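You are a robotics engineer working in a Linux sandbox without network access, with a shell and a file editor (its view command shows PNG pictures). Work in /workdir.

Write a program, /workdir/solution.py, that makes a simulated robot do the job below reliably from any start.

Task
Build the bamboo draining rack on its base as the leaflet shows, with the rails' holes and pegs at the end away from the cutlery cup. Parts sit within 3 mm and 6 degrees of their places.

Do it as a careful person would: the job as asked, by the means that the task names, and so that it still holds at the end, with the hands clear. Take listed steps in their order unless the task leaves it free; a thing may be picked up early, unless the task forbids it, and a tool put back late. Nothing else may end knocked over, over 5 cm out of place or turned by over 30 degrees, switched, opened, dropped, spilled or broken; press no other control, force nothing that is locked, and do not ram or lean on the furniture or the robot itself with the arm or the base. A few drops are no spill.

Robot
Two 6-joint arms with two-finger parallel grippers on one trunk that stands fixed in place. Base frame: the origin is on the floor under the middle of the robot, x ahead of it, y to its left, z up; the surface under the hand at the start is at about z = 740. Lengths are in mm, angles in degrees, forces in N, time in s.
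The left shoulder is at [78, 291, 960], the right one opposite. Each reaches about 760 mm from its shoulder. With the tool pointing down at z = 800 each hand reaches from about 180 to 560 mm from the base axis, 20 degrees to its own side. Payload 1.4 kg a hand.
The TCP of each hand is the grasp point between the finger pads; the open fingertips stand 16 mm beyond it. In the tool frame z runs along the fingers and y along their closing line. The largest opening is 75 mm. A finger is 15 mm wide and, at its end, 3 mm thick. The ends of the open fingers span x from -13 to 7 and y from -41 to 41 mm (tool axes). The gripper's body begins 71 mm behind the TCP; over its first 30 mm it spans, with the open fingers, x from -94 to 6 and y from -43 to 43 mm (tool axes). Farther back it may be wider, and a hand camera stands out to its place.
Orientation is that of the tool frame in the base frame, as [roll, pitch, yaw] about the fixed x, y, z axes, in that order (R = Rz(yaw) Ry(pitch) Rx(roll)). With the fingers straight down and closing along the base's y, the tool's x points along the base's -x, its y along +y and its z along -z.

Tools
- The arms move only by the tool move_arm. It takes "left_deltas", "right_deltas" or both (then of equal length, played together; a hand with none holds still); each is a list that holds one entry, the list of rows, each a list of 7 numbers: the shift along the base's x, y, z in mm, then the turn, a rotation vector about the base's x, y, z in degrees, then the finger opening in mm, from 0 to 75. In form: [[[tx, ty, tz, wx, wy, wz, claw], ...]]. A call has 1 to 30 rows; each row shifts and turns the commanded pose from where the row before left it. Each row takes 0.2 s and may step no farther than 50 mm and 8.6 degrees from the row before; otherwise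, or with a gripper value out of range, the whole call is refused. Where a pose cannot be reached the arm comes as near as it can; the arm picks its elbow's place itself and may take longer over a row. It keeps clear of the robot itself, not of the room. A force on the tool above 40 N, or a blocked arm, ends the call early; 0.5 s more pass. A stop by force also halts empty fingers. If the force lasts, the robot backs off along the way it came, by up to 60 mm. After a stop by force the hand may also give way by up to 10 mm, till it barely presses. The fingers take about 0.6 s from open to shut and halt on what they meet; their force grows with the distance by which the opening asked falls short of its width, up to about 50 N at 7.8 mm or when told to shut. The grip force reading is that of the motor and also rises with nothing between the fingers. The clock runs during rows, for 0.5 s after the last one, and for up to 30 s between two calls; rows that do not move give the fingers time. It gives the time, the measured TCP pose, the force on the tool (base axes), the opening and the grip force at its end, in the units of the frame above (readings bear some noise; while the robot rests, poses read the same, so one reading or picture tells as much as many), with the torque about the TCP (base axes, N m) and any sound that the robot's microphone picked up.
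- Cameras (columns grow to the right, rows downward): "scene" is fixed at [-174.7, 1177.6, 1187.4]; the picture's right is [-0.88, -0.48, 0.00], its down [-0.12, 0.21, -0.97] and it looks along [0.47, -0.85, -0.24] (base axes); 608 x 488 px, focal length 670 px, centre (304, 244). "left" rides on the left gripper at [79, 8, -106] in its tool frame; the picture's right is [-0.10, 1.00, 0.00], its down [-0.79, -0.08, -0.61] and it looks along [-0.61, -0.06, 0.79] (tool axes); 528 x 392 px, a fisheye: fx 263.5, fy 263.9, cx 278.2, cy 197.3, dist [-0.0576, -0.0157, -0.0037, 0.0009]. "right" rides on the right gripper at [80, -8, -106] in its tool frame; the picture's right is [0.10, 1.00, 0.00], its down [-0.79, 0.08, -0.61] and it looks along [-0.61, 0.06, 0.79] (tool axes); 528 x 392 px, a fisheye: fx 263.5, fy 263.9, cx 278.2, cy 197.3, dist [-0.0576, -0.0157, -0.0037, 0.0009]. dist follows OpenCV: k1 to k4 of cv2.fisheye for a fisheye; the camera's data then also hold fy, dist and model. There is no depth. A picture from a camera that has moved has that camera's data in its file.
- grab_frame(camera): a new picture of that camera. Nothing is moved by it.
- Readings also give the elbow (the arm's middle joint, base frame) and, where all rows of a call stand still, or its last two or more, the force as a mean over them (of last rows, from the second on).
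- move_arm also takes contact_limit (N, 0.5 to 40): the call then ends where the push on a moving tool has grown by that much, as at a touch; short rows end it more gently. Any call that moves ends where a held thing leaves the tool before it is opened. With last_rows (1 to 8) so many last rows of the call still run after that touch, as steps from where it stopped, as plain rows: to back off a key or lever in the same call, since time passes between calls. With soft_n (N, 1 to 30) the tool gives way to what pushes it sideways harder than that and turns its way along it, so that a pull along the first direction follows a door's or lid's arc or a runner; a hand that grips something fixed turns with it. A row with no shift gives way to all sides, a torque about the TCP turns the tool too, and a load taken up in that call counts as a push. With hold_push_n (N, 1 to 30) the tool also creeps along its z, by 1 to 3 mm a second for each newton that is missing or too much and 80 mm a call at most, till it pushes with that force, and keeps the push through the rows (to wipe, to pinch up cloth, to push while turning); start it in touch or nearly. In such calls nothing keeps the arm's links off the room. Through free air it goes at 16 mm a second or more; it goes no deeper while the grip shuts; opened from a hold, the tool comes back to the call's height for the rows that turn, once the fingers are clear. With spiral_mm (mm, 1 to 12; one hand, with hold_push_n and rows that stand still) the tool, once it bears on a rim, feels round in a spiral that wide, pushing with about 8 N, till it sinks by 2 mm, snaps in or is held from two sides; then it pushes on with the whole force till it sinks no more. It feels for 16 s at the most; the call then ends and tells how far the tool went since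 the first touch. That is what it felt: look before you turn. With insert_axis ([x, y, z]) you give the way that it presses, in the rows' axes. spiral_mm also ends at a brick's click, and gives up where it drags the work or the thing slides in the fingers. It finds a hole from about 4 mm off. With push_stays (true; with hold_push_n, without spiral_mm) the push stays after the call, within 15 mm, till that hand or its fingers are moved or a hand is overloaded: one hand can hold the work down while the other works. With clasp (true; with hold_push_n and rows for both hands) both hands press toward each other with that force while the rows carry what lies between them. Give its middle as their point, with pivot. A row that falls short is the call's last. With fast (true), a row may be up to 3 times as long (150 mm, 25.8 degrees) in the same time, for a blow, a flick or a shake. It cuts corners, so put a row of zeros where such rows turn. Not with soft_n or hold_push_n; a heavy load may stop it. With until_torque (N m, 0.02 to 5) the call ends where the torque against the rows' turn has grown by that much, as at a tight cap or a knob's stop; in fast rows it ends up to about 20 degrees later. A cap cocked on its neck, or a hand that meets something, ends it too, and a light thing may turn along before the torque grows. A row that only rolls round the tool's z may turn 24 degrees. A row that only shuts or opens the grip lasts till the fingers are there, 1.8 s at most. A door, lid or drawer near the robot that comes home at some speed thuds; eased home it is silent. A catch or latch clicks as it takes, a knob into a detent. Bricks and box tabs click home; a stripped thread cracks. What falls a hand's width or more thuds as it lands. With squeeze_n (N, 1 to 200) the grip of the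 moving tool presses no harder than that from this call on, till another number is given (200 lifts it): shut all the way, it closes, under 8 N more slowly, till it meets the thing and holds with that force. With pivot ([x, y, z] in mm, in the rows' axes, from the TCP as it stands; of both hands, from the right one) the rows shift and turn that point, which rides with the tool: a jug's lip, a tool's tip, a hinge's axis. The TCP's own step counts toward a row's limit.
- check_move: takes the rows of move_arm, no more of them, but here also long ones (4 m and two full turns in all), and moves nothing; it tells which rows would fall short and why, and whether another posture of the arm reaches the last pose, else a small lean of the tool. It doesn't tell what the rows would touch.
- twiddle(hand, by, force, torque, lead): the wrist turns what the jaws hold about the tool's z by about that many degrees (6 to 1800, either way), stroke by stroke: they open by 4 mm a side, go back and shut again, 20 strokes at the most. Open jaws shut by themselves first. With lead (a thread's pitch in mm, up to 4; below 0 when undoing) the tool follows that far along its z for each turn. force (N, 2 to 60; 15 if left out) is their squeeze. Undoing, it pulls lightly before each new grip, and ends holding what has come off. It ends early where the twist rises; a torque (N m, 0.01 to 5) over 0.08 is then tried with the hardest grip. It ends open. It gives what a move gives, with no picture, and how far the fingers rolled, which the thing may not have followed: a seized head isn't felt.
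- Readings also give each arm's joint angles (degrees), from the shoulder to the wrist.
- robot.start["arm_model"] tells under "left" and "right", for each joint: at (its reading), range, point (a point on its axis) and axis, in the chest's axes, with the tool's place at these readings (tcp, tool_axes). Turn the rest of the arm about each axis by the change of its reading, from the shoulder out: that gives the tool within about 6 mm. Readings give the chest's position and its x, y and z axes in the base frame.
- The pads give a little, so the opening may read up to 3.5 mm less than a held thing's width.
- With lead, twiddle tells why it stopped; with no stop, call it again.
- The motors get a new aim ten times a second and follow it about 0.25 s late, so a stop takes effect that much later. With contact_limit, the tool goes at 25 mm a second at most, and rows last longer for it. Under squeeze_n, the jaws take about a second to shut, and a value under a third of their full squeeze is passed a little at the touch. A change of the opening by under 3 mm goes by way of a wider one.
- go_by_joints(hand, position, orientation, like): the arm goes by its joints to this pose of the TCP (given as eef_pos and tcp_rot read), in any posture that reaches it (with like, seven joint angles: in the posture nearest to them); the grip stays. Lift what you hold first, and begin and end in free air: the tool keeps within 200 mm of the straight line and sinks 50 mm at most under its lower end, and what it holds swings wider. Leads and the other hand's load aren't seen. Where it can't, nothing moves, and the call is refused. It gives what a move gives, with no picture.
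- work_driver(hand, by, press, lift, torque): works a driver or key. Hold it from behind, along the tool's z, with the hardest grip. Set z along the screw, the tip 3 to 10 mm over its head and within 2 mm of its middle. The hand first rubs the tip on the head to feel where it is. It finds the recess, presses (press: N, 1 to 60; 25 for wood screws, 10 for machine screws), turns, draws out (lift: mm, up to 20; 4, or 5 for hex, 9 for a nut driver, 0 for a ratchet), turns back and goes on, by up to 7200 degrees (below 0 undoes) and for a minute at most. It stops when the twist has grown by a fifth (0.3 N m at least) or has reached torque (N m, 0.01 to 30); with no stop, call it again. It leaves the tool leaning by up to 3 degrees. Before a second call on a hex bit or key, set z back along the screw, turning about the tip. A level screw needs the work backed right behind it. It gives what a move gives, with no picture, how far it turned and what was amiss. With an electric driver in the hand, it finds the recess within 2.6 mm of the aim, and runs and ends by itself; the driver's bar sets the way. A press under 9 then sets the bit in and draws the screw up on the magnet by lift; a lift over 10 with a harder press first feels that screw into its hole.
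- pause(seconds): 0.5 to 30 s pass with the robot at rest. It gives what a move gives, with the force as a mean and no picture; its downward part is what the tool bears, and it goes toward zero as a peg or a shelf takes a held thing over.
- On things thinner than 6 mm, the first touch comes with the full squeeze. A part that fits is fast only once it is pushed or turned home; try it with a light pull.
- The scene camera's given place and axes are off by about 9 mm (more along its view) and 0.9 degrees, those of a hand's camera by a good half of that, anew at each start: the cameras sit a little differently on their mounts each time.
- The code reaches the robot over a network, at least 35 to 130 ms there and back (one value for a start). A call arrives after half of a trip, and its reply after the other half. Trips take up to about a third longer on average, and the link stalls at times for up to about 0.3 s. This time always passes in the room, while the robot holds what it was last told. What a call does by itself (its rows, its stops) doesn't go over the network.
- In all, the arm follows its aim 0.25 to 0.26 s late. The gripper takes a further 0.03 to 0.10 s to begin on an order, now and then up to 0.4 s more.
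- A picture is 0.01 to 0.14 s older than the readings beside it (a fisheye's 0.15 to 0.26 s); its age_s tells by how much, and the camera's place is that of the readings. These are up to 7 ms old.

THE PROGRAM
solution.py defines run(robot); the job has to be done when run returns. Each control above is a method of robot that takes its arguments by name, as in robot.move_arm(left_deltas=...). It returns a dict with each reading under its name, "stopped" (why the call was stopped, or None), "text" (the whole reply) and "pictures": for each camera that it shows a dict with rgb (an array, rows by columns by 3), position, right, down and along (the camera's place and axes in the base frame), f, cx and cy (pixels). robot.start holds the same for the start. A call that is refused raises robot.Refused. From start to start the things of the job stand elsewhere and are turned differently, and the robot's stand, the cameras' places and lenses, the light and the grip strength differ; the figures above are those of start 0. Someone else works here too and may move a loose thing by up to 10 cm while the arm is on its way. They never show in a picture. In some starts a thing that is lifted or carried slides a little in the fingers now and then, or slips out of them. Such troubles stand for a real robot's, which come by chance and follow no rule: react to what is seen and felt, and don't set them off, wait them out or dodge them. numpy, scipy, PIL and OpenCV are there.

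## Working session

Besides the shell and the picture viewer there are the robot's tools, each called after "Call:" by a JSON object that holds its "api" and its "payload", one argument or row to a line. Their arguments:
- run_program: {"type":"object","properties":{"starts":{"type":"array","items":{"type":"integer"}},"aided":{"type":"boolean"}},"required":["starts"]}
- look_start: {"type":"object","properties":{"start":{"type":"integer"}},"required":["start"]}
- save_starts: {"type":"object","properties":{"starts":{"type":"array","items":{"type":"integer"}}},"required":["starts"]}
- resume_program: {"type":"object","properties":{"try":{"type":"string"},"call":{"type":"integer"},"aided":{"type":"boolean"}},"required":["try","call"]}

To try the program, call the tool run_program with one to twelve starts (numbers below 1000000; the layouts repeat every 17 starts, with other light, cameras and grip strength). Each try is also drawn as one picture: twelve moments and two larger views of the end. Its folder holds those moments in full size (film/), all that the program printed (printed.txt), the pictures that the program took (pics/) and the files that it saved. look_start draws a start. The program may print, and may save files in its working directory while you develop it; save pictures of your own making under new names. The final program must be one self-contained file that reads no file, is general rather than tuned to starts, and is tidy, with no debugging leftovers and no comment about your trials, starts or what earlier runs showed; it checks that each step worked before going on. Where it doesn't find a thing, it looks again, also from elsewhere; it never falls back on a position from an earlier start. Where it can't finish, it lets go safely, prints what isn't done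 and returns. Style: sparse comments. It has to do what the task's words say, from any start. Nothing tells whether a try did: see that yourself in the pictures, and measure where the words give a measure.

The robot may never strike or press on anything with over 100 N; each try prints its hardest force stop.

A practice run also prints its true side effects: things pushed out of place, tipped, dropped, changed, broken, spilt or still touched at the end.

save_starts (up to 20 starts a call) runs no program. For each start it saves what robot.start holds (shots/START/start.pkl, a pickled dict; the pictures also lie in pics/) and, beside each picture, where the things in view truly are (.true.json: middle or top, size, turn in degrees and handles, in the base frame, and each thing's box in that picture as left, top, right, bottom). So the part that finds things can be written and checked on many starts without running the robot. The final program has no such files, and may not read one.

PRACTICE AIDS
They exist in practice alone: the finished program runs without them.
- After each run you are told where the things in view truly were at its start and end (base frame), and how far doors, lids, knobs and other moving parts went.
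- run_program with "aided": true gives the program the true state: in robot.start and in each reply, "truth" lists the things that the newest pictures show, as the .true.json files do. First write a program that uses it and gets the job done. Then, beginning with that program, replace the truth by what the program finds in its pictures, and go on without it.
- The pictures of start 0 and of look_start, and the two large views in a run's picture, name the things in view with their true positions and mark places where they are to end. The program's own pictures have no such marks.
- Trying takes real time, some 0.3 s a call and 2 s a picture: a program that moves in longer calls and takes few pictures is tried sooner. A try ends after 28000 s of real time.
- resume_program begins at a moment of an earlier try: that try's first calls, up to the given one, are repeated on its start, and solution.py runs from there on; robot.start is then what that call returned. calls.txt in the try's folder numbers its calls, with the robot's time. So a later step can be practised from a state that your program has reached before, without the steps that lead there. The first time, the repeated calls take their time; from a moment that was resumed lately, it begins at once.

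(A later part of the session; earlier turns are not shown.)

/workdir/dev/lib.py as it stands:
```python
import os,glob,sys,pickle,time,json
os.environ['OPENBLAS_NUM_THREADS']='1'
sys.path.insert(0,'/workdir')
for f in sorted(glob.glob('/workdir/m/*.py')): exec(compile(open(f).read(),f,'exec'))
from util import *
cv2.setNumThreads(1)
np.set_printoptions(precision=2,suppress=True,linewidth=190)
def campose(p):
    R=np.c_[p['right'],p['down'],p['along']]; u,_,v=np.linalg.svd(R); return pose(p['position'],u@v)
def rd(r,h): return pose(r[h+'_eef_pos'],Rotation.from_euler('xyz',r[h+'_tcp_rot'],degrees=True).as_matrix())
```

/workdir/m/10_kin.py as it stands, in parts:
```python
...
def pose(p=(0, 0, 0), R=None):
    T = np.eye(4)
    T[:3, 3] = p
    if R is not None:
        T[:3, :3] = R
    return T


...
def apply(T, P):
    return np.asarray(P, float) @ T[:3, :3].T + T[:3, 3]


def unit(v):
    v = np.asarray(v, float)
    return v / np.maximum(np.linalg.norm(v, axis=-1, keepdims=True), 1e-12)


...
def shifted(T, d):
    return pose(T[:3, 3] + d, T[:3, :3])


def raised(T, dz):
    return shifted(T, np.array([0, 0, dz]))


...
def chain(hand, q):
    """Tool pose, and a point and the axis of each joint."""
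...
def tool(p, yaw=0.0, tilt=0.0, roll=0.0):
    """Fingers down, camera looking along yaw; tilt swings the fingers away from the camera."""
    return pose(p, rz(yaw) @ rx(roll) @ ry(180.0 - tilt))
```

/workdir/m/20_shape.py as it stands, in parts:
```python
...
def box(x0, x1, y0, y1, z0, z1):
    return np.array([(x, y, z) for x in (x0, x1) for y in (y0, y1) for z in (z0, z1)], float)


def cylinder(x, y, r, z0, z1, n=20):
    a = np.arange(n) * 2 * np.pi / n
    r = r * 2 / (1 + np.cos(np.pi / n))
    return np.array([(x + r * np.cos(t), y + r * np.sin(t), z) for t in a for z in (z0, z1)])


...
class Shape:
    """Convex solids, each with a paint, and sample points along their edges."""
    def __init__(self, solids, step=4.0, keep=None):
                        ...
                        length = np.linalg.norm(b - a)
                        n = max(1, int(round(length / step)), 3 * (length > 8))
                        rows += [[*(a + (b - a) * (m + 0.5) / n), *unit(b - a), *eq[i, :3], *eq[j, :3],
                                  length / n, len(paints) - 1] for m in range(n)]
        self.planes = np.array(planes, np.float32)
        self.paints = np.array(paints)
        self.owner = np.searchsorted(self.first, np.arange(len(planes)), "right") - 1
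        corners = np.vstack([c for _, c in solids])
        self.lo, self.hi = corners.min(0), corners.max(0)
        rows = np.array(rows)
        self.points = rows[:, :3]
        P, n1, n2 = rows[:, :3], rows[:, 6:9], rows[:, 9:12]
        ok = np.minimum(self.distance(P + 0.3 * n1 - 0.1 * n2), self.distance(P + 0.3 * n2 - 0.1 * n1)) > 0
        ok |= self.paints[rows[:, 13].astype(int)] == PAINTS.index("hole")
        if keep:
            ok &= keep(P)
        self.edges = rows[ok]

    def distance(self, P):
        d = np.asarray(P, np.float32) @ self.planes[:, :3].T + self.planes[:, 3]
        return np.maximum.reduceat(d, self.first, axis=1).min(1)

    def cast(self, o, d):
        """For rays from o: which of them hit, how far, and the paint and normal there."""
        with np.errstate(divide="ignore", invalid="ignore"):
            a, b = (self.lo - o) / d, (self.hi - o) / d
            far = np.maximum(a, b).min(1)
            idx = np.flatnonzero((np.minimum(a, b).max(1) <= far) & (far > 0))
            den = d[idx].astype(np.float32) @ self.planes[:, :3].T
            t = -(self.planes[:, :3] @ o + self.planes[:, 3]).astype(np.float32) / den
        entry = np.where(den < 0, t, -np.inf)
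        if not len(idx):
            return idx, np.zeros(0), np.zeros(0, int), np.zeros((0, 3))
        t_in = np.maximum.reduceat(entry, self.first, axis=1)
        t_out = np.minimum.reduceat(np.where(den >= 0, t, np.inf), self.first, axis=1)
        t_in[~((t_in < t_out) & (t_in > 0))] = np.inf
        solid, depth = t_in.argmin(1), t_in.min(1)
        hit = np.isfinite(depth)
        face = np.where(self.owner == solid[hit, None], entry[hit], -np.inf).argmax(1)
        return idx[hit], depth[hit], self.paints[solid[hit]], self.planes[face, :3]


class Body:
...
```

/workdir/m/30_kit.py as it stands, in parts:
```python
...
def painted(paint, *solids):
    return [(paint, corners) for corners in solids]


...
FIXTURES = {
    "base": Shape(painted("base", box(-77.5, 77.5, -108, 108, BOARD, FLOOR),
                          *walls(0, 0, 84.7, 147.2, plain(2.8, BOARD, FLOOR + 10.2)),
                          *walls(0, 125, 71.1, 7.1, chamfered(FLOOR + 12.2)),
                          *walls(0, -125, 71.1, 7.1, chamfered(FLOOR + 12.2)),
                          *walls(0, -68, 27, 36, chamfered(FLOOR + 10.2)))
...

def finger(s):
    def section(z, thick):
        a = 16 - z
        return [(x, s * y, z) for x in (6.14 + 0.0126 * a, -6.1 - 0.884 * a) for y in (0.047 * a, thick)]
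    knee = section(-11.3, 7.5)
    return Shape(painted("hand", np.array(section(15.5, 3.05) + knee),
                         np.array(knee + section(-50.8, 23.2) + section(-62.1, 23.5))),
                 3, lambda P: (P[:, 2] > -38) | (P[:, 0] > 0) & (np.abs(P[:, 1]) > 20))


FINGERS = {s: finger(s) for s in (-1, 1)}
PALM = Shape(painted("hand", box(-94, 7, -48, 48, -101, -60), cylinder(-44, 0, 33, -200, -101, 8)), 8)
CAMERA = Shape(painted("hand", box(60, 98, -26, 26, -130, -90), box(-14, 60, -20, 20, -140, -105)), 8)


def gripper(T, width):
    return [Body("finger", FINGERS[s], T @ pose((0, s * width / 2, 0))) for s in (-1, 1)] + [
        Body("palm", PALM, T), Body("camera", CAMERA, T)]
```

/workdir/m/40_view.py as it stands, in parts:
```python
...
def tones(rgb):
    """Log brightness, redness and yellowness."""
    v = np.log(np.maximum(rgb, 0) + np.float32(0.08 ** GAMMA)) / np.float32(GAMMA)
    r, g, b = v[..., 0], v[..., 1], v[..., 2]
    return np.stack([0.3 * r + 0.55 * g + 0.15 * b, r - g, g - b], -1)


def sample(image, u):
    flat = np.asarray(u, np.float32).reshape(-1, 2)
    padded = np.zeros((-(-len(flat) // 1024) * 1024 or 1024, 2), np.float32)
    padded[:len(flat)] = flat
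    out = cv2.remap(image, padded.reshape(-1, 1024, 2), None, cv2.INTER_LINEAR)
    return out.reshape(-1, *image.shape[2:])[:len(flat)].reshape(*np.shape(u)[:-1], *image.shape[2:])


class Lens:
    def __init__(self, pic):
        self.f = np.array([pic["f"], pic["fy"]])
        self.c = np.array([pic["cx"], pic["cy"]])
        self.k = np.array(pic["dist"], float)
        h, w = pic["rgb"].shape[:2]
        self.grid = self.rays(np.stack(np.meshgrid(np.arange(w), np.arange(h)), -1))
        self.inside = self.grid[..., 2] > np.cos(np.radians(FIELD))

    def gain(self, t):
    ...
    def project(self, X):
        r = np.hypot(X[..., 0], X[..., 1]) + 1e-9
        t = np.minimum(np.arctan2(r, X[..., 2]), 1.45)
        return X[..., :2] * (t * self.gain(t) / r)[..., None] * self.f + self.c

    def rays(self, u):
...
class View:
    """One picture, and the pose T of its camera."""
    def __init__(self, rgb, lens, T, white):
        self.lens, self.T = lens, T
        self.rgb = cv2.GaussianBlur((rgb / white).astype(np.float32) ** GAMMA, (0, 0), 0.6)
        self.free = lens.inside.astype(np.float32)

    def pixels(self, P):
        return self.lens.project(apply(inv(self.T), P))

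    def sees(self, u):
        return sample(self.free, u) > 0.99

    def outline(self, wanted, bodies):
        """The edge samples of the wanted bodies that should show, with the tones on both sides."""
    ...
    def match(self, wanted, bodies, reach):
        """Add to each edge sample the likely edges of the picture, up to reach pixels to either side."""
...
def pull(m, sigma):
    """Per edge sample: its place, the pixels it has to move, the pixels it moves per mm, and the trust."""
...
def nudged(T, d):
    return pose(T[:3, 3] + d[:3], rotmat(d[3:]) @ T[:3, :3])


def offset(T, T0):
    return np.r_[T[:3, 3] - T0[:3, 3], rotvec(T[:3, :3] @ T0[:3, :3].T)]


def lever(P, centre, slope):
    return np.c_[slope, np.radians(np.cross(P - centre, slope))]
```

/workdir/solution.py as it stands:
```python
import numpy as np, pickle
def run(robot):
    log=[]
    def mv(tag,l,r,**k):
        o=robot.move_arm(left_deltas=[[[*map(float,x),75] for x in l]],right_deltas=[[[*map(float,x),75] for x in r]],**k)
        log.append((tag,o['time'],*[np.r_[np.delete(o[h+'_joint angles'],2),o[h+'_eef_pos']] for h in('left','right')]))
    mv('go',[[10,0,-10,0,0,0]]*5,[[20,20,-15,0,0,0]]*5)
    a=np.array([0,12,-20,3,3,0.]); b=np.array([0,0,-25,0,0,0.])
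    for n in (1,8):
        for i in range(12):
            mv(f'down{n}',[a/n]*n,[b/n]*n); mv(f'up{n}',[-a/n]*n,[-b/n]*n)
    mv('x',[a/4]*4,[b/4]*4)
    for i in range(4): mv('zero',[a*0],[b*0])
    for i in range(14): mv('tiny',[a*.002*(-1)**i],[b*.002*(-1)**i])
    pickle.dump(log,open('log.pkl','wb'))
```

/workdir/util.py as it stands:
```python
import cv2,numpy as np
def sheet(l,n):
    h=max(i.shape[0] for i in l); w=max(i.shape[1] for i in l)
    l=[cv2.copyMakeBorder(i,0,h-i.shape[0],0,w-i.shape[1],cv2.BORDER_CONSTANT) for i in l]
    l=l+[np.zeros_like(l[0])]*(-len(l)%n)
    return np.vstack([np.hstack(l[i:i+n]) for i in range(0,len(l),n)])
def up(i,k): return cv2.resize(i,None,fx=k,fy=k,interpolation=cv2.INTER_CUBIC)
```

View /workdir/v/a.png

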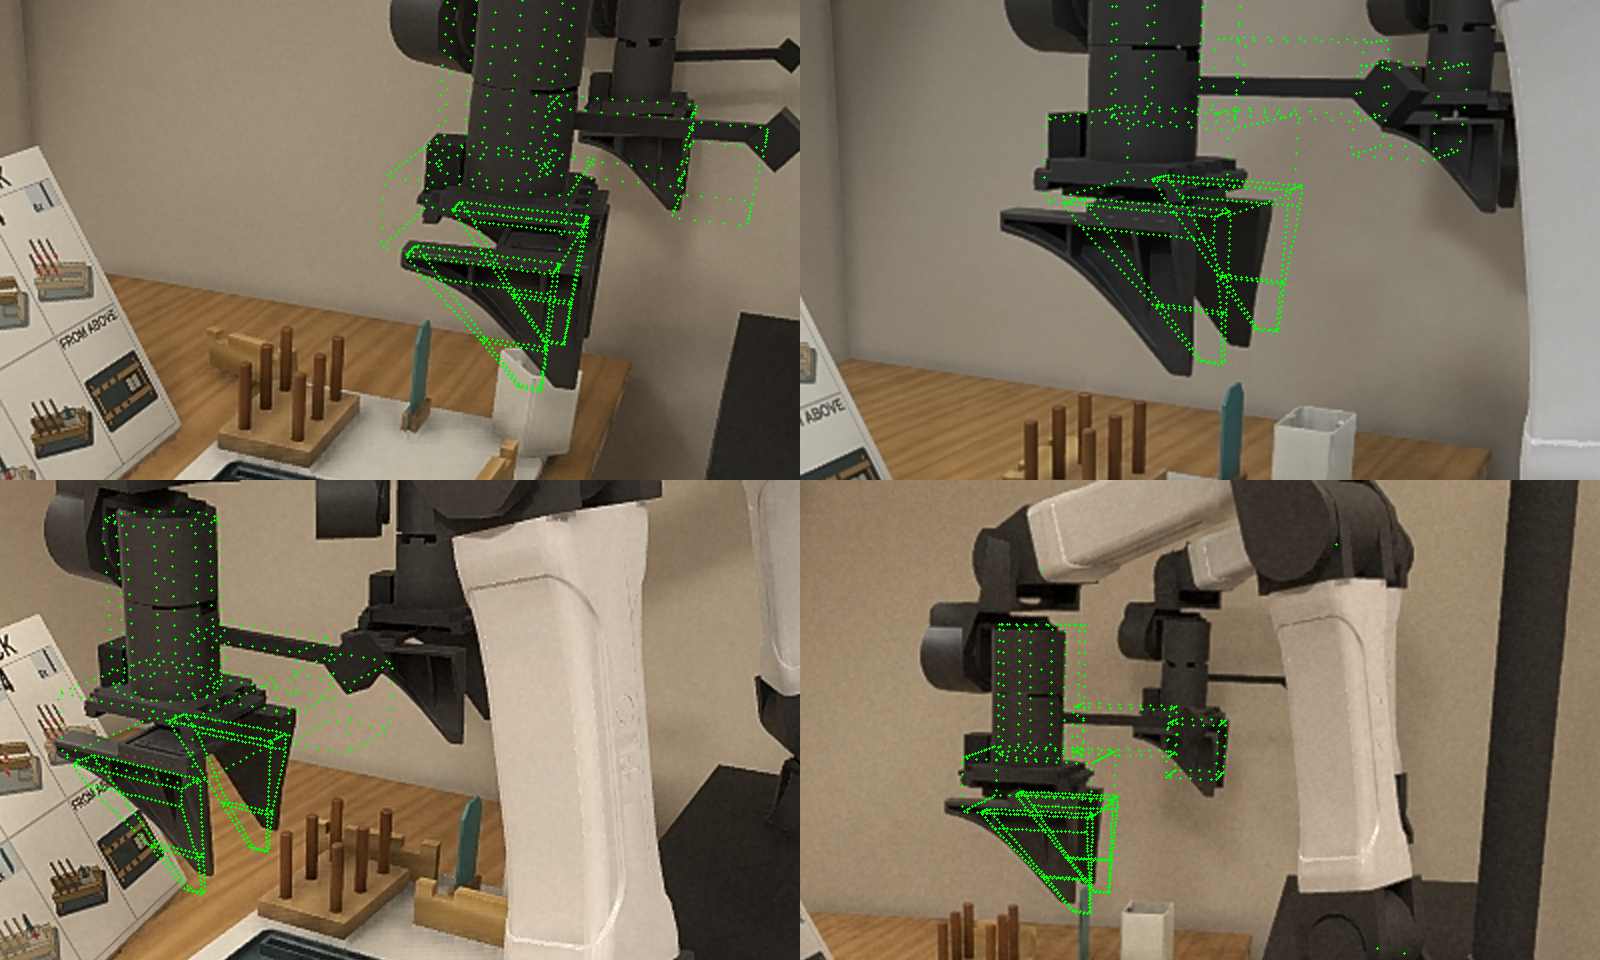

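```bash
cd /workdir && python - <<'E'
import re
s=open('m/20_shape.py').read()
s=s.replace("""        self.points = rows[:, :3]
""","""        self.points, self.solid = rows[:, :3], rows[:, 13].astype(int)
""").replace("self.paints[rows[:, 13].astype(int)]","self.paints[self.solid]")
s=s.replace("""        self.lo, self.hi = corners.min(0), corners.max(0)
""","""        self.lo, self.hi = corners.min(0), corners.max(0)
        self.middle, self.half = (self.lo + self.hi) / 2, (self.hi - self.lo) / 2
""")
s=s.replace("""    def cast(self, o, d):""","""    def nearest(self, P, enough):
        P = P[(np.abs(P - self.middle) < self.half + max(enough, 0)).all(1)]
        return min(enough, self.distance(P).min()) if len(P) else enough

    def cast(self, o, d):""")
s+='''

def gap(ours, theirs, enough):
    """The least distance between two groups of bodies, or enough if it is more."""
    if not theirs:
        return enough
    back = np.linalg.inv([b.T for b in theirs])
    middle, half = np.array([b.shape.middle for b in theirs]), np.array([b.shape.half for b in theirs])
    for a in ours:
        T = back @ a.T
        apart = (np.abs(T[:, :3, :3] @ a.shape.middle + T[:, :3, 3] - middle) - half
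                 - np.abs(T[:, :3, :3]) @ a.shape.half).max(1)
        for k in np.flatnonzero(apart < enough):
            enough = theirs[k].shape.nearest(apply(T[k], a.shape.points), enough)
            enough = a.shape.nearest(apply(inv(T[k]), theirs[k].shape.points), enough)
    return enough
'''
open('m/20_shape.py','w').write(s)

s=open('m/30_kit.py').read()
i=s.index('def finger(s)')
s=s[:i]+'''def finger(s):
    def section(z, thick):
        a = 16 - z
        return [(x, s * y, z) for x in (6.14 + 0.0126 * a, -6.1 - 0.884 * a) for y in (0.047 * a, thick)]
    knee = section(-11.3, 7.5)
    return Shape(painted("hand", np.array(section(15.5, 3.05) + knee),
                         np.array(knee + section(-50.8, 23.2) + section(-62.1, 23.5)),
                         box(-94, -50, s * 3, s * 23, -62, -52)),
                 3, lambda P: (P[:, 2] > -38) | (P[:, 0] > 0) & (np.abs(P[:, 1]) > 20))


FINGERS = {s: finger(s) for s in (-1, 1)}
PALM = Shape(painted("hand", box(-94, 7, -48, 48, -101, -58), cylinder(-44, 0, 33, -200, -101, 8)), 8)
CAMERA = Shape(painted("hand", box(-14, 80, -14, 14, -126, -110), np.array(
    [(88 + x, y, z - 118) for x, z in ((21, 0), (0, 21), (-21, 0), (0, -21)) for y in (-22, 22)])), 8)
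LINKS = [Shape(painted("hand", corners), 20) for corners in (
    box(-42, 42, -45, 45, -40, 304), box(-65, 40, -38, 38, -40, 290), box(-72, 35, -38, 38, -35, 106))]
STAND = Shape(painted("hand", box(-160, 162, -435, 435, 800, 862), cylinder(-60, 0, 35, 860, 1500, 8),
                      *(cylinder(60, y, 55, 860, 1000, 8) for y in (-300, 300))), 20)
# The room behind the base in which the leaflet leans.
LEAFLET = Shape(painted("other", np.array([(x + lean, y, z) for lean, z in ((0, TABLE), (140, TABLE + 270))
                                           for x in (135, 300) for y in (-280, 300)])), 20)


def gripper(T, width):
    return [Body("finger", FINGERS[s], T @ pose((0, s * width / 2, 0))) for s in (-1, 1)] + [
        Body("palm", PALM, T), Body("camera", CAMERA, T)]
'''
open('m/30_kit.py','w').write(s)

s=open('m/40_view.py').read()
s=s.replace('''        self.grid = self.rays(np.stack(np.meshgrid(np.arange(w), np.arange(h)), -1))
        self.inside = self.grid[..., 2] > np.cos(np.radians(FIELD))
''','''        grid = np.stack(np.meshgrid(np.arange(w), np.arange(h)), -1)
        self.inside = self.rays(grid)[..., 2] > np.cos(np.radians(FIELD))
''')
s=s.replace('''        self.free = lens.inside.astype(np.float32)
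''','''        self.free = lens.inside.astype(np.uint8)

    def hide(self, bodies):
        for body in bodies:
            X = apply(inv(self.T) @ body.T, body.shape.points)
            for k in np.unique(body.shape.solid[X[:, 2] > 0]):
                hull = cv2.convexHull(self.lens.project(X[(body.shape.solid == k) & (X[:, 2] > 0)]).astype(np.int32))
                cv2.fillConvexPoly(self.free, hull, 0)
                cv2.polylines(self.free, [hull], True, 0, 5)
''').replace("sample(self.free, u) > 0.99","sample(self.free, u) > 0")
s+='''

def agreement(matches):
    """How much of the expected outline is found, and how much is expected."""
    return (sum(pull(m, 1.0)[3] @ m["weight"] for m in matches), sum(m["weight"].sum() for m in matches) + 1e-9)


def align(moved, doubt, views, wanted, bodies, reach):
    """Move a view or a body, within the covariance doubt, till the outlines lie on the pictures' edges."""
    start, stiffness = moved.T, np.linalg.inv(doubt)
    sign = -1 if isinstance(moved, View) else 1
    while True:
        matches = [view.match(wanted, bodies, reach) for view in views]
        for sigma in np.maximum(reach * np.array([0.45, 0.33, 0.25]), 1.0):
            H, b = stiffness.copy(), -stiffness @ offset(moved.T, start)
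            for m in matches:
                P, miss, slope, trust = pull(m, sigma)
                J, w = sign * lever(P, moved.T[:3, 3], slope), 0.5 * trust * m["weight"] / sigma
                H += J.T @ (J * w[:, None])
                b += J.T @ (w * miss)
            moved.T = nudged(moved.T, np.linalg.solve(H, b))
        if reach <= 3:
            return *agreement(matches), np.linalg.inv(H)
        reach = max(3, 0.5 * reach)


def spread(*sigmas):
    return np.diag(np.square(sigmas).astype(float))


def whiteness(rgb):
    colours = rgb[::3, ::3].reshape(-1, 3).astype(float)
    least = colours.min(1)
    low, high = np.percentile(least, (90, 98))
    return np.median(colours[(least >= low) & (least <= high)], 0)


def plane(x0, x1, y0, y1, z, step):
    x, y = np.meshgrid(np.arange(x0, x1 + 1e-6, step), np.arange(y0, y1 + 1e-6, step))
    return np.stack([x, y, np.full_like(x, z)], -1)


def find_board(views):
    """Score and rough pose of the dark base on its white board."""
    grid = plane(-300, 1200, -900, 900, FLOOR, 8.0)
    maps, count = np.zeros((*grid.shape[:2], 2), np.float32), np.zeros(grid.shape[:2], np.float32)
    for view in views:
        u = view.pixels(grid)
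        light, red, yellow = np.moveaxis(tones(sample(view.rgb, u)), -1, 0)
        dark = (red < -0.05) & (light < -0.4)
        white = (light > -0.5) & (np.abs(yellow) < 0.13) & (np.abs(red) < 0.08)
        maps += (np.stack([dark, white], -1) - 0.5) * view.sees(u)[..., None]
        count += view.sees(u)
    maps /= np.maximum(count, 1)[..., None]
    local, best = plane(-416, 416, -416, 416, 0, 8.0), (-np.inf, None)
    for yaw in range(-180, 180, 3):
        base, board = ((np.abs(local @ rz(yaw) - s.middle) < s.half)[..., :2].all(-1)
                       for s in (FIXTURES["base"], FIXTURES["board"]))
        stencil = np.stack([2.0 * base, board & ~base], -1).astype(np.float32)
        _, score, _, (i, j) = cv2.minMaxLoc(cv2.matchTemplate(maps, stencil, cv2.TM_CCORR))
        if score / stencil.sum() > best[0]:
            best = score / stencil.sum(), pose((*(grid[j, i, :2] + 416), 0), rz(yaw))
    return best
'''
open('m/40_view.py','w').write(s)
E
cat > m/50_arm.py <<'E'


# ---------------------------------------------------------------- the arms

# What an arm's readings leave out, as typical values and their spreads.
ERRORS = {
    "stand": ((0, 0, 0, 0, 0, 0), (20, 20, 5, 0.7, 0.7, 3)),
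    "mount": ((0, 0, 0, 0, 0, 0), (5, 5, 5, 0.35, 0.35, 0.35)),
    "zero": ((0, 0, 0, 0, 0, 0), (0.1, 1.5, 1.5, 2, 2, 2)),
    "sag": ((0, 0, 0, 0.7, 0, 0), (0.01, 0.2, 0.2, 0.7, 0.7, 0.01)),
    "play": ((-0.17, -0.07, -0.01, -0.08, -0.07, -0.04), (0.1, 0.05, 0.05, 0.1, 0.1, 0.1)),
    "scale": ((0, 0, 0, 0, 0, 0), (0.5, 0.5, 0.5, 0.7, 0.7, 0.7)),
    "local": ((0, 0, 0, 0, 0, 0), (0.05, 0.05, 0.05, 0.1, 0.1, 0.1)),
}
TYPICAL, UNSURE = (np.array([v[i] for v in ERRORS.values()], float).ravel() for i in range(2))
MOUNT, LOCAL = slice(6, 12), slice(36, 42)
Q_MIDDLE = np.array([0.0, 40.0, 80.0, 60.0, 90.0, 0.0])


def loads(hand, q):
    """The torque of the arm's weight on each joint."""
    T, points, axes = chain(hand, q)
    centres = np.vstack([(points[1:4] + points[2:5]) / 2, points[4], apply(T, (-44, 0, -90))])
    arms = centres[:, None] - points
    carried = np.tri(5, 6, 1) * np.array([1.3, 1.0, 0.45, 0.4, 0.7])[:, None]
    return 9.81e-3 * (carried * (arms[..., 0] * axes[:, 1] - arms[..., 1] * axes[:, 0])).sum(0)


def reading(reply, hand):
    return pose(reply[hand + "_eef_pos"], Rotation.from_euler("xyz", reply[hand + "_tcp_rot"], True).as_matrix())


def stride(A, B):
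    """The step from A to B, as a share of the longest row."""
    d = offset(B, A)
    return max(np.linalg.norm(d[:3]) / 48.0, np.linalg.norm(d[3:]) / 8.3)


class Arm:
    """One arm. Its pictures teach it where its hand truly is."""

    def __init__(self, robot, hand):
        self.robot, self.hand = robot, hand
        pic = robot.start["pictures"].get(hand) or robot.grab_frame(camera=hand)["pictures"][hand]
        self.lens, self.white = Lens(pic), whiteness(pic["rgb"])
        self.aim = reading(robot.start, hand)
        axes = Rotation.from_matrix(np.c_[pic["right"], pic["down"], pic["along"]]).as_matrix()
        self.given_mount = inv(self.aim) @ pose(pic["position"], axes)
        self.shoulder, self.frame = pose((60, 300 * SIDE[hand], 960)), np.eye(4)
        self.errors, self.doubt = TYPICAL.copy(), np.diag(UNSURE ** 2)
        self.q, self.lean = ik(hand, self.aim), np.zeros(6)
        self.width = robot.start[hand + "_gripper_width"]
        self.claw = min(self.width, OPEN)
        self.held, self.grip = None, None

    def stand(self, errors=None):
        return self.frame @ nudged(self.shoulder, (self.errors if errors is None else errors)[:6]) @ inv(self.shoulder)

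    def mount(self, errors=None):
        return nudged(self.given_mount, (self.errors if errors is None else errors)[MOUNT])

    def skew(self, q, lean, errors=None):
        """True joint angles less their readings."""
        zero, sag, play, scale, local = (self.errors if errors is None else errors)[12:].reshape(5, 6)
        return zero + sag * loads(self.hand, q) + play * lean + scale * np.radians(q - Q_MIDDLE) + local

    def joints(self, errors=None):
        return self.q + self.skew(self.q, self.lean, errors)

    def tcp(self, errors=None):
        return self.stand(errors) @ fk(self.hand, self.joints(errors))

    def camera(self, errors=None):
        return self.tcp(errors) @ self.mount(errors)

    def solve(self, T):
        return ik(self.hand, inv(self.stand()) @ T)

    def slack(self, q):
        return slack(None if q is None else q - self.errors[12:18])

    def bodies(self, q, width):
        stand = self.stand()
        T, points, axes = chain(self.hand, q)
        links = [Body("link", shape, stand @ pose(p, np.c_[np.cross(axes[1], z), axes[1], z]))
                 for shape, p, z in zip(LINKS, points[1:], unit(np.diff(points[1:5], axis=0)))]
        return gripper(stand @ T, width) + links

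    def picture(self):
        rgb = self.robot.grab_frame(camera=self.hand)["pictures"][self.hand]["rgb"]
        return View(rgb, self.lens, self.camera(), self.white)

    def find_mount(self, view):
        """Learn the camera's place from the fingers in its picture."""
        fingers, camera = gripper(np.eye(4), self.width)[:2], view.T
        view.T = self.given_mount
        m = view.outline(fingers, fingers)
        inward = m["across"] * np.where(m["paint"][1] > 0, 0.012, -0.012)[:, None]
        light = np.minimum(tones(view.rgb)[..., 0], -0.7)
        shifts = np.array(list(itertools.product(np.arange(-16, 17, 2.0), repeat=3)))
        outer, inner = (sample(light, view.pixels(m["P"] + s * inward - shifts[:, None])) for s in (-1, 1))
        view.T = shifted(view.T, shifts[(np.clip(outer - inner, -0.3, 0.3) @ m["weight"]).argmax()])
        found, expected, doubt = align(view, np.diag(UNSURE[MOUNT] ** 2), [view], fingers, fingers, 6)
        if found > 0.5 * expected:
            self.errors[MOUNT] = offset(view.T, self.given_mount)
            self.doubt[MOUNT, MOUNT] = doubt + spread(0.3, 0.1, 0.3, 0, 0, 0)
        view.T = camera
        return found / expected

    def learn(self, view, wanted, bodies):
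        """Place the view by what it shows, and correct the arm's errors by that."""
        camera = self.camera()
        J = np.array([offset(self.camera(self.errors + d), camera) for d in 0.01 * np.eye(len(TYPICAL))]).T / 0.01
        doubt = J @ self.doubt @ J.T + spread(0.15, 0.15, 0.15, 0.03, 0.03, 0.03)
        blur = np.sqrt(np.trace(doubt[:3, :3]) + 20 * np.trace(doubt[3:, 3:]))
        view.T = camera
        found, expected, left = align(view, doubt, [view], wanted, bodies, np.clip(3 * blur, 5, 36))
        if found < 0.45 * expected:
            view.T = camera
            return found / expected
        gain = self.doubt @ J.T @ np.linalg.inv(doubt)
        self.errors += gain @ offset(view.T, camera)
        self.doubt -= gain @ (doubt - left) @ gain.T
        return found / expected

    def play(self, path, claw=None, rest=0, **options):
        """Go through these true joint angles, aiming past each by the joints' stiction."""
        self.claw = self.claw if claw is None else float(claw)
        aims, before, way = [self.aim], self.joints(), np.zeros(6)
        for q in path:
            way = np.clip((q - before) / 0.04, -1, 1)
            aim = fk(self.hand, q - self.skew(q - self.errors[12:18], way) + way * STICTION)
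            last, n = aims[-1], int(stride(aims[-1], aim)) + 1
            aims += [nudged(last, offset(aim, last) * (k + 1) / n) for k in range(n)]
            before = q
        aims += [aims[-1]] * rest
        rows = [[*map(float, offset(b, a).round(5)), self.claw] for a, b in zip(aims, aims[1:])]
        for k in range(0, len(rows), 30):
            reply = self.robot.move_arm(**{self.hand + "_deltas": [rows[k:k + 30]]}, **options)
            if reply["stopped"]:
                break
        self.aim = reading(reply, self.hand) if reply["stopped"] else aims[-1]
        self.read(reply)
        return not reply["stopped"]

    def read(self, reply):
        q = ik(self.hand, reading(reply, self.hand))
        q = np.delete(reply[self.hand + "_joint angles"], 2) if q is None else q
        keep = np.exp(-np.linalg.norm(q - self.q) / 25.0 - 0.02)
        self.errors[LOCAL] *= keep
        self.doubt[LOCAL] *= keep
        self.doubt[:, LOCAL] *= keep
        self.doubt[LOCAL, LOCAL] += (1 - keep ** 2) * np.diag(UNSURE[LOCAL] ** 2)
        aimed = ik(self.hand, self.aim)
        self.lean = np.zeros(6) if aimed is None else np.clip((aimed - q) / STICTION, -1, 1)
        self.q, self.width = q, reply[self.hand + "_gripper_width"]

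    def follow(self, path, speed=0.8, claw=None, rest=1):
        """Run along a path of joint angles, starting and ending gently."""
        path = np.array(path)
        poses = [fk(self.hand, q) for q in path]
        way = np.r_[0, np.cumsum([stride(a, b) + 1e-9 for a, b in zip(poses, poses[1:])])]
        n = int(way[-1] / speed) + 3
        pace = np.minimum(np.minimum(np.arange(n) + 1.0, n - np.arange(n) - 0.5), 2.2)
        marks = np.cumsum(pace) / pace.sum() * way[-1]
        return self.play(np.array([np.interp(marks, way, joint) for joint in path.T]).T, claw, rest)

    def line(self, T):
        start = self.tcp()
        d = offset(T, start)
        path = [self.solve(nudged(start, d * t)) for t in np.linspace(0, 1, 3 + int(4 * stride(start, T)))]
        return [self.joints()] + [q for q in path[1:] if q is not None]

    def trim(self, q, gain=0.5):
        """After a free move to q, put part of what is left over down to the aim."""
        self.aim = nudged(self.aim, gain * offset(fk(self.hand, self.joints()), fk(self.hand, q)))
E
cat > m/70_cell.py <<'E'


# ---------------------------------------------------------------- moving about and looking

class Trouble(Exception):
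    pass


class Cell:
    """Both arms and what they know of the table."""

    def __init__(self, robot):
        self.arms = [Arm(robot, hand) for hand in HANDS]
        self.fixtures = [Body(kind, shape, np.eye(4)) for kind, shape in FIXTURES.items()]
        self.parts = []

    def other(self, arm):
        return self.arms[arm is self.arms[0]]

    def obstacles(self, arm, *but):
        return [b for b in self.fixtures + self.parts if b not in but] + [
            Body("leaflet", LEAFLET, np.eye(4)), Body("stand", STAND, arm.stand())]

    def clearance(self, arm, q, obstacles, enough):
        bodies = arm.bodies(q, max(arm.width, arm.claw))
        if arm.held:
            bodies.append(Body("load", arm.held.shape, bodies[2].T @ arm.grip))
        return gap(bodies, obstacles, enough)

    def route(self, arm, goal):
        """A path of joint angles to the goal that keeps off everything known."""
        other, start = self.other(arm), arm.joints()
        obstacles = self.obstacles(arm, arm.held) + other.bodies(other.joints(), other.width)
        ends = np.array([self.clearance(arm, q, obstacles, 25) for q in (start, goal)])

        def lifted(q, z, inward):
            T = fk(arm.hand, q)
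            T[:2, 3] += inward * (arm.shoulder[:2, 3] - T[:2, 3])
            return ik(arm.hand, raised(T, max(0, z - T[2, 3])))

        best = -np.inf, None
        for z, inward in [(0, 0)] + list(itertools.product(range(860, 1080, 35), (0, 0.12, 0.25, -0.15))):
            corners = [start, lifted(start, z, inward), lifted(goal, z, inward), goal]
            corners = [start] + [q for q in corners[1:3] if arm.slack(q) > 1] + [goal]
            path = np.vstack([start] + [np.linspace(a, b, 2 + int(np.abs((b - a) * (1, 1, 1, 0.6, 0.6, 0.4)).max() / 2))[1:]
                                        for a, b in zip(corners, corners[1:])])
            way = np.r_[0, np.cumsum(np.abs(np.diff(path, axis=0)).max(1))]
            wanted = np.minimum(18, np.minimum(ends[0] + way, ends[1] + way[-1] - way) - 2)
            spare = 0
            for k in np.random.default_rng(0).permutation(len(path)):
                spare = min(spare, self.clearance(arm, path[k], obstacles, 20) - wanted[k])
                if spare <= max(best[0], -8):
                    break
            else:
                best = spare, path
                if spare == 0:
                    break
        return best[1]

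    def travel(self, arm, T, claw=None):
        goal = arm.solve(T)
        path = None if arm.slack(goal) < 0 else self.route(arm, goal)
        if path is None:
            raise Trouble("no free way for the %s arm" % arm.hand)
        if not arm.follow(path, 0.6 if arm.held else 0.85, claw):
            raise Trouble("the %s arm was stopped on its way" % arm.hand)
        arm.trim(goal, 0.3)

    def park(self, arm):
        s = SIDE[arm.hand]
        T = arm.stand() @ tool((290, 390 * s, 985), 20 * s)
        if stride(arm.tcp(), T) > 1:
            self.travel(arm, T)

    def snap(self, arm):
        view, other = arm.picture(), self.other(arm)
        view.hide(gripper(arm.tcp(), arm.width)[:3] + other.bodies(other.joints(), other.width))
        return view

    def look(self, arm):
        view = self.snap(arm)
        view.fit = arm.learn(view, self.fixtures, self.fixtures + self.parts)
        return view

    def vantage(self, arm, point, distance, turn=0.0):
        """A free pose from which the camera has the point well in view."""
        other = self.other(arm)
        obstacles = self.obstacles(arm, arm.held) + other.bodies(other.joints(), other.width)
        dx, dy, _ = point - (arm.stand() @ arm.shoulder)[:3, 3]
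        ahead = 0.6 * np.degrees(np.arctan2(dy, dx)) + turn
        for yaw, tilt in sorted(itertools.product((0, -20, 20, -45, 45, -80, 80), range(-20, 61, 10)),
                                key=lambda a: abs(a[0]) + abs(a[1] + 8)):
            T = tool(point, ahead + yaw, tilt) @ pose((0.375 * distance - 80, 0, 106 - 0.927 * distance))
            q = arm.solve(T)
            if arm.slack(q) > 4 and self.clearance(arm, q, obstacles, 30) >= 30:
                return T
        return None

    def find_rack(self):
        """Find the base in both cameras and calibrate the arms on it."""
        for arm in self.arms:
            print("mount", arm.find_mount(arm.picture()), arm.errors[MOUNT])
        score, T = find_board([self.snap(arm) for arm in self.arms])
        print("board", score, offset(T, np.eye(4)))
        for arm in self.arms:
            arm.frame = inv(T)
E
cat > dev/hooks.py <<'E'


import os as _os, pickle as _pickle, time as _time
np.set_printoptions(precision=2, suppress=True, linewidth=190)
cv2.setNumThreads(1)
LOG = []
class Spy:
    def __init__(self, robot):
        self.robot, self.start, self.Refused = robot, robot.start, robot.Refused
        self.last = robot.start; self.n = 0; self.truth = robot.start.get("truth")
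    def __getattr__(self, name):
        def call(**k):
            r = getattr(self.robot, name)(**k)
            self.n += 1
            if name != "grab_frame": self.last = r
            else: self.truth = r.get("truth")
            if r.get("stopped"): print("STOP", self.n, r["stopped"])
            e = {a: b for a, b in r.items() if a != "pictures"}
            if name == "grab_frame":
                p = dict(r["pictures"][k["camera"]]); p["rgb"] = cv2.imencode(".png", p["rgb"])[1]; e["pic"] = p
            LOG.append((name, k, e))
            return r
        return call
def dump(robot):
    st = dict(robot.start); st["pictures"] = {h: dict(p) for h, p in st.get("pictures", {}).items()}
    _pickle.dump((st, LOG), open("log.pkl", "wb"))
    print("cpu %.0f s, sim %.0f s, calls %d" % (_time.process_time(), robot.last["time"], robot.n))
E
cat > dev/survey1.py <<'E'
def run(robot):
    robot = Spy(robot)
    print({k: v for k, v in _os.environ.items() if "THREAD" in k})
    try:
        cell = Cell(robot); cell.find_rack()
        L, R = cell.arms
        cell.park(R)
        for arm, pts in ((L, ((-40, 40), (-20, 230), (0, 380))), (R, ((-40, -60), (-60, -240), (-60, -400), (120, -370)))):
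            for i, p in enumerate(pts):
                T = cell.vantage(arm, np.array([*p, 760.]), 310)
                if T is None: print("no vantage", p); continue
                cell.travel(arm, T, 75 if i == 0 else 30 if i == 1 else 0)
                v = cell.look(arm); LOG[-1][2].update(T=v.T, q=arm.q, lean=arm.lean)
                print(arm.hand, p, round(v.fit, 2), offset(arm.tcp(), T))
            cell.park(arm)
    finally:
        dump(robot)
E
cat > build.sh <<'E'
#!/bin/sh
cat m/*.py "$@" > solution.py
E
chmod +x build.sh
cat > t6.py <<'E'
exec(open('dev/lib.py').read())
class Fake:
    def __init__(s,st): s.start=st
    def grab_frame(s,camera): return s.start
ims=[];O=[]
for s in range(17):
    st=pickle.load(open(f'shots/{s}/start.pkl','rb')); t=time.time()
    c=Cell(Fake(st)); c.find_rack()
    for a in c.arms:
        O.append(a.errors[MOUNT].copy())
        v=c.look(a); print('  ',s,round(v.fit,2),a.errors[:6],a.errors[12:18])
        im=np.clip(v.rgb[...,::-1]**(1/GAMMA)*210,0,255).astype(np.uint8); im[cv2.Canny(v.free*255,50,100)>0]=(0,255,0); ims.append(im)
    print(time.time()-t)
print(np.mean(O,0),np.std(O,0))
cv2.imwrite('v/a.png',sheet(ims[:9],3))
E
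python t6.py
```

```text
mount 0.7529973437705196 [ 6.83  1.96  0.96  0.12  0.14 -0.13]
mount 0.6639505309556096 [ 2.11 -0.62  8.86 -0.43 -0.06  0.05]
board 0.21150711 [484. 124.   0.   0.   0.   3.]
   0 0.58 [9.09 3.48 0.87 0.02 0.02 0.13] [-0.    0.15  0.05  0.71  0.32 -0.34]
   0 0.47 [27.3  -2.83  1.19 -0.21 -0.12  2.2 ] [ 0.    0.09 -0.26  0.38  2.46 -2.12]
0.9782905578613281
mount 0.7070656641418097 [-6.32  6.67  7.21  0.16 -0.07 -0.02]
mount 0.56684132352683 [-0.73 -3.63  3.3  -0.18  0.11  0.04]
board 0.21255532 [412.  20.   0.   0.   0.  -3.]
   1 0.59 [-5.25 16.92 -0.85  0.01 -0.06 -1.81] [ 0.   -0.23  0.03 -0.58  0.69 -1.5 ]
   1 0.41 [0. 0. 0. 0. 0. 0.] [0. 0. 0. 0. 0. 0.]
0.9075682163238525
mount 0.7525909385850044 [-8.96  4.05  1.83 -0.08 -0.07  0.21]
mount 0.7248803592139037 [-1.56  1.19  0.33 -0.38  0.07 -0.15]
board 0.22315398 [484.  12.   0.   0.   0.   3.]
   2 0.53 [  5.85 -11.24   0.67   0.04   0.01   0.88] [-0.    0.18 -0.01  0.44  0.08  0.61]
   2 0.42 [0. 0. 0. 0. 0. 0.] [0. 0. 0. 0. 0. 0.]
0.82645583152771
mount 0.7623141348061878 [ 7.03  0.52  1.99 -0.01  0.09  0.13]
mount 0.6918651988477164 [-3.46 -1.25 -2.22 -0.01 -0.06  0.02]
board 0.09946362 [428.  52.   0.   0.   0.  -6.]
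   3 0.6 [15.91  4.43  1.75 -0.2   0.13  0.17] [-0.    0.16 -0.    1.1  -1.49 -0.55]
   3 0.42 [0. 0. 0. 0. 0. 0.] [0. 0. 0. 0. 0. 0.]
0.9036026000976562
mount 0.6771621489231394 [ 4.43  0.32 -8.77 -0.21 -0.1   0.27]
mount 0.5726145292563122 [ 4.32  5.55  0.08 -0.04 -0.08 -0.19]
board 0.20882833 [436. 164.   0.   0.   0.  -3.]
   4 0.6 [20.6  17.82  1.59 -0.18  0.08 -1.91] [ 0.    0.2  -0.06  0.98 -0.85 -2.11]
   4 0.46 [ 2.41  4.05  0.07 -0.08 -0.08  0.99] [ 0.    0.   -0.1  -0.13  0.93 -0.38]
0.8816721439361572
mount 0.721876044840539 [ 5.94  4.6   9.27  0.43  0.04 -0.11]
mount 0.6102970486407977 [ 6.41 -3.49 -4.51  0.01  0.05 -0.08]
board 0.17408954 [380. 124.   0.   0.   0.   0.]
   5 0.62 [ 4.67  9.98  0.11 -0.16  0.03  0.34] [-0.   -0.1  -0.12 -0.13 -1.02 -0.5 ]
   5 0.54 [15.89  7.56  2.83  0.09  0.09 -0.12] [-0.    0.21  0.09  2.17 -0.93 -0.01]
0.8746147155761719
mount 0.7573244828927921 [-2.87  1.62  3.41 -0.14  0.03  0.22]
mount 0.7161772963915375 [-3.37  4.21  7.41 -0.53 -0.16 -0.01]
board 0.18751456 [428. -28.   0.   0.   0.   3.]
   6 0.57 [-10.76  -4.29  -0.03   0.04  -0.04   2.1 ] [-0.   -0.    0.09  0.14  0.14  1.65]
   6 0.46 [15.91 -5.69 -0.39  0.01  0.03  1.93] [ 0.    0.11 -0.29 -0.75 -0.07 -0.49]
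0.9208753108978271
mount 0.6425913318435895 [-0.92 -2.6  -1.26 -0.1   0.02  0.14]
mount 0.7262722971083458 [-2.36 -4.36  8.65 -0.19 -0.14  0.03]
board 0.23107384 [380.  76.   0.   0.   0.  -3.]
   7 0.56 [10.76 14.78  0.81 -0.01 -0.03 -0.28] [ 0.   -0.12 -0.07  0.44  0.63 -1.23]
   7 0.55 [-1.68 19.4   2.11 -0.22 -0.1  -0.56] [-0.    0.1   0.04  1.5   1.27  1.22]
0.9428703784942627
mount 0.7372731461379599 [ 2.04  3.64  2.5   0.23 -0.07 -0.16]
mount 0.7503342542302752 [ -3.29 -12.96  -8.     0.08   0.05  -0.18]
board 0.0870021 [484.  60.   0.   0.   0.  -3.]
   8 0.58 [ 7.22  3.95  0.19 -0.14  0.13  1.56] [-0.    0.04 -0.03  0.07 -1.26  0.29]
   8 0.43 [0. 0. 0. 0. 0. 0.] [0. 0. 0. 0. 0. 0.]
0.865563154220581
mount 0.7812952764763356 [-1.87 -3.23  8.65 -0.72  0.34  0.27]
mount 0.6725347975490464 [-2.06 -2.31  2.78 -0.35  0.09 -0.02]
board 0.14716849 [468.  36.   0.   0.   0. 168.]
   9 0.25 [0. 0. 0. 0. 0. 0.] [0. 0. 0. 0. 0. 0.]
   9 0.33 [0. 0. 0. 0. 0. 0.] [0. 0. 0. 0. 0. 0.]
0.9180490970611572
mount 0.6908614828720067 [-1.31  1.58 -2.11 -0.32 -0.08  0.35]
mount 0.5907208223859357 [ 5.76  0.01 -5.81 -0.4  -0.07  0.12]
board 0.2401584 [428. 108.   0.   0.   0.   3.]
   10 0.6 [ 2.31 -9.11  0.89  0.1  -0.04 -0.55] [ 0.    0.08 -0.02  0.57  0.59  0.15]
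   10 0.51 [ 18.59 -18.75   0.27   0.06   0.01   1.77] [ 0.   -0.09 -0.22 -0.23  0.38 -2.3 ]
0.8877885341644287
mount 0.7263495447800317 [-1.49  3.05 -1.29 -0.05  0.12 -0.05]
mount 0.7137297903843564 [ 3.46  3.83 -5.26 -0.52 -0.1   0.03]
board 0.2782417 [428.  68.   0.   0.   0.   0.]
   11 0.62 [ 2.06  8.12 -0.07 -0.12  0.05 -0.11] [ 0.   -0.08 -0.03 -0.11 -0.84 -0.52]
   11 0.44 [0. 0. 0. 0. 0. 0.] [0. 0. 0. 0. 0. 0.]
0.8819689750671387
mount 0.7554967257258436 [-0.79 -4.9  -6.48  0.09 -0.21  0.1 ]
mount 0.694031734030704 [ 6.03 -1.54 -5.3  -0.22  0.26 -0.05]
board 0.1329158 [476. -12.   0.   0.   0.   0.]
   12 0.54 [  1.45 -21.89   0.56   0.07  -0.     0.03] [-0.    0.25 -0.09  0.25 -0.01  0.92]
   12 0.46 [ -5.81 -31.43   0.41   0.27  -0.23   0.69] [ 0.    0.08 -0.35 -0.28 -2.12 -1.68]
0.8800778388977051
mount 0.6835610985761464 [ 2.8  -2.39 -6.09  0.25 -0.12 -0.12]
mount 0.7170659910353998 [-3.26  0.56  1.89 -0.13 -0.09 -0.1 ]
board 0.13957556 [388.  12.   0.   0.   0. 171.]
   13 0.24 [0. 0. 0. 0. 0. 0.] [0. 0. 0. 0. 0. 0.]
   13 0.31 [0. 0. 0. 0. 0. 0.] [0. 0. 0. 0. 0. 0.]
0.8924858570098877
mount 0.5553303427943878 [ 1.23  0.27 -2.28 -0.1  -0.03  0.17]
mount 0.6270287152088992 [-0.62  1.92 -3.35 -0.03  0.2  -0.09]
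board 0.08548801 [380. 108.   0.   0.   0.   3.]
   14 0.56 [ 3.92 -7.43  1.17  0.04 -0.04 -0.25] [ 0.   -0.05 -0.13  0.52  0.24  0.16]
   14 0.44 [0. 0. 0. 0. 0. 0.] [0. 0. 0. 0. 0. 0.]
0.84427809715271
mount 0.7786221311593154 [-10.19   9.68   1.57   0.04   0.09   0.08]
mount 0.7982062720725929 [ 5.03 -5.31  3.61 -0.24  0.02  0.13]
board 0.08527765 [780.   4.   0.   0.   0. -24.]
   15 0.21 [0. 0. 0. 0. 0. 0.] [0. 0. 0. 0. 0. 0.]
   15 0.06 [0. 0. 0. 0. 0. 0.] [0. 0. 0. 0. 0. 0.]
0.7236180305480957
mount 0.6852472949085505 [-6.09  0.03  5.24 -0.12 -0.    0.13]
mount 0.683461365567053 [ 2.75 -2.15 -7.17 -0.17 -0.06  0.06]
board 0.16818076 [460.  28.   0.   0.   0.  -3.]
   16 0.62 [-30.12  17.65  -4.19  -0.04  -0.05   1.09] [-0.   -0.43 -0.12 -3.18 -0.1   0.61]
   16 0.48 [-35.9   29.67  -2.69  -0.09  -0.13  -2.77] [-0.   -0.81  0.29 -1.32 -0.13  1.18]
0.8138339519500732
[ 0.14  0.13  0.28 -0.13  0.    0.03] [4.47 4.12 5.2  0.24 0.12 0.14]
```

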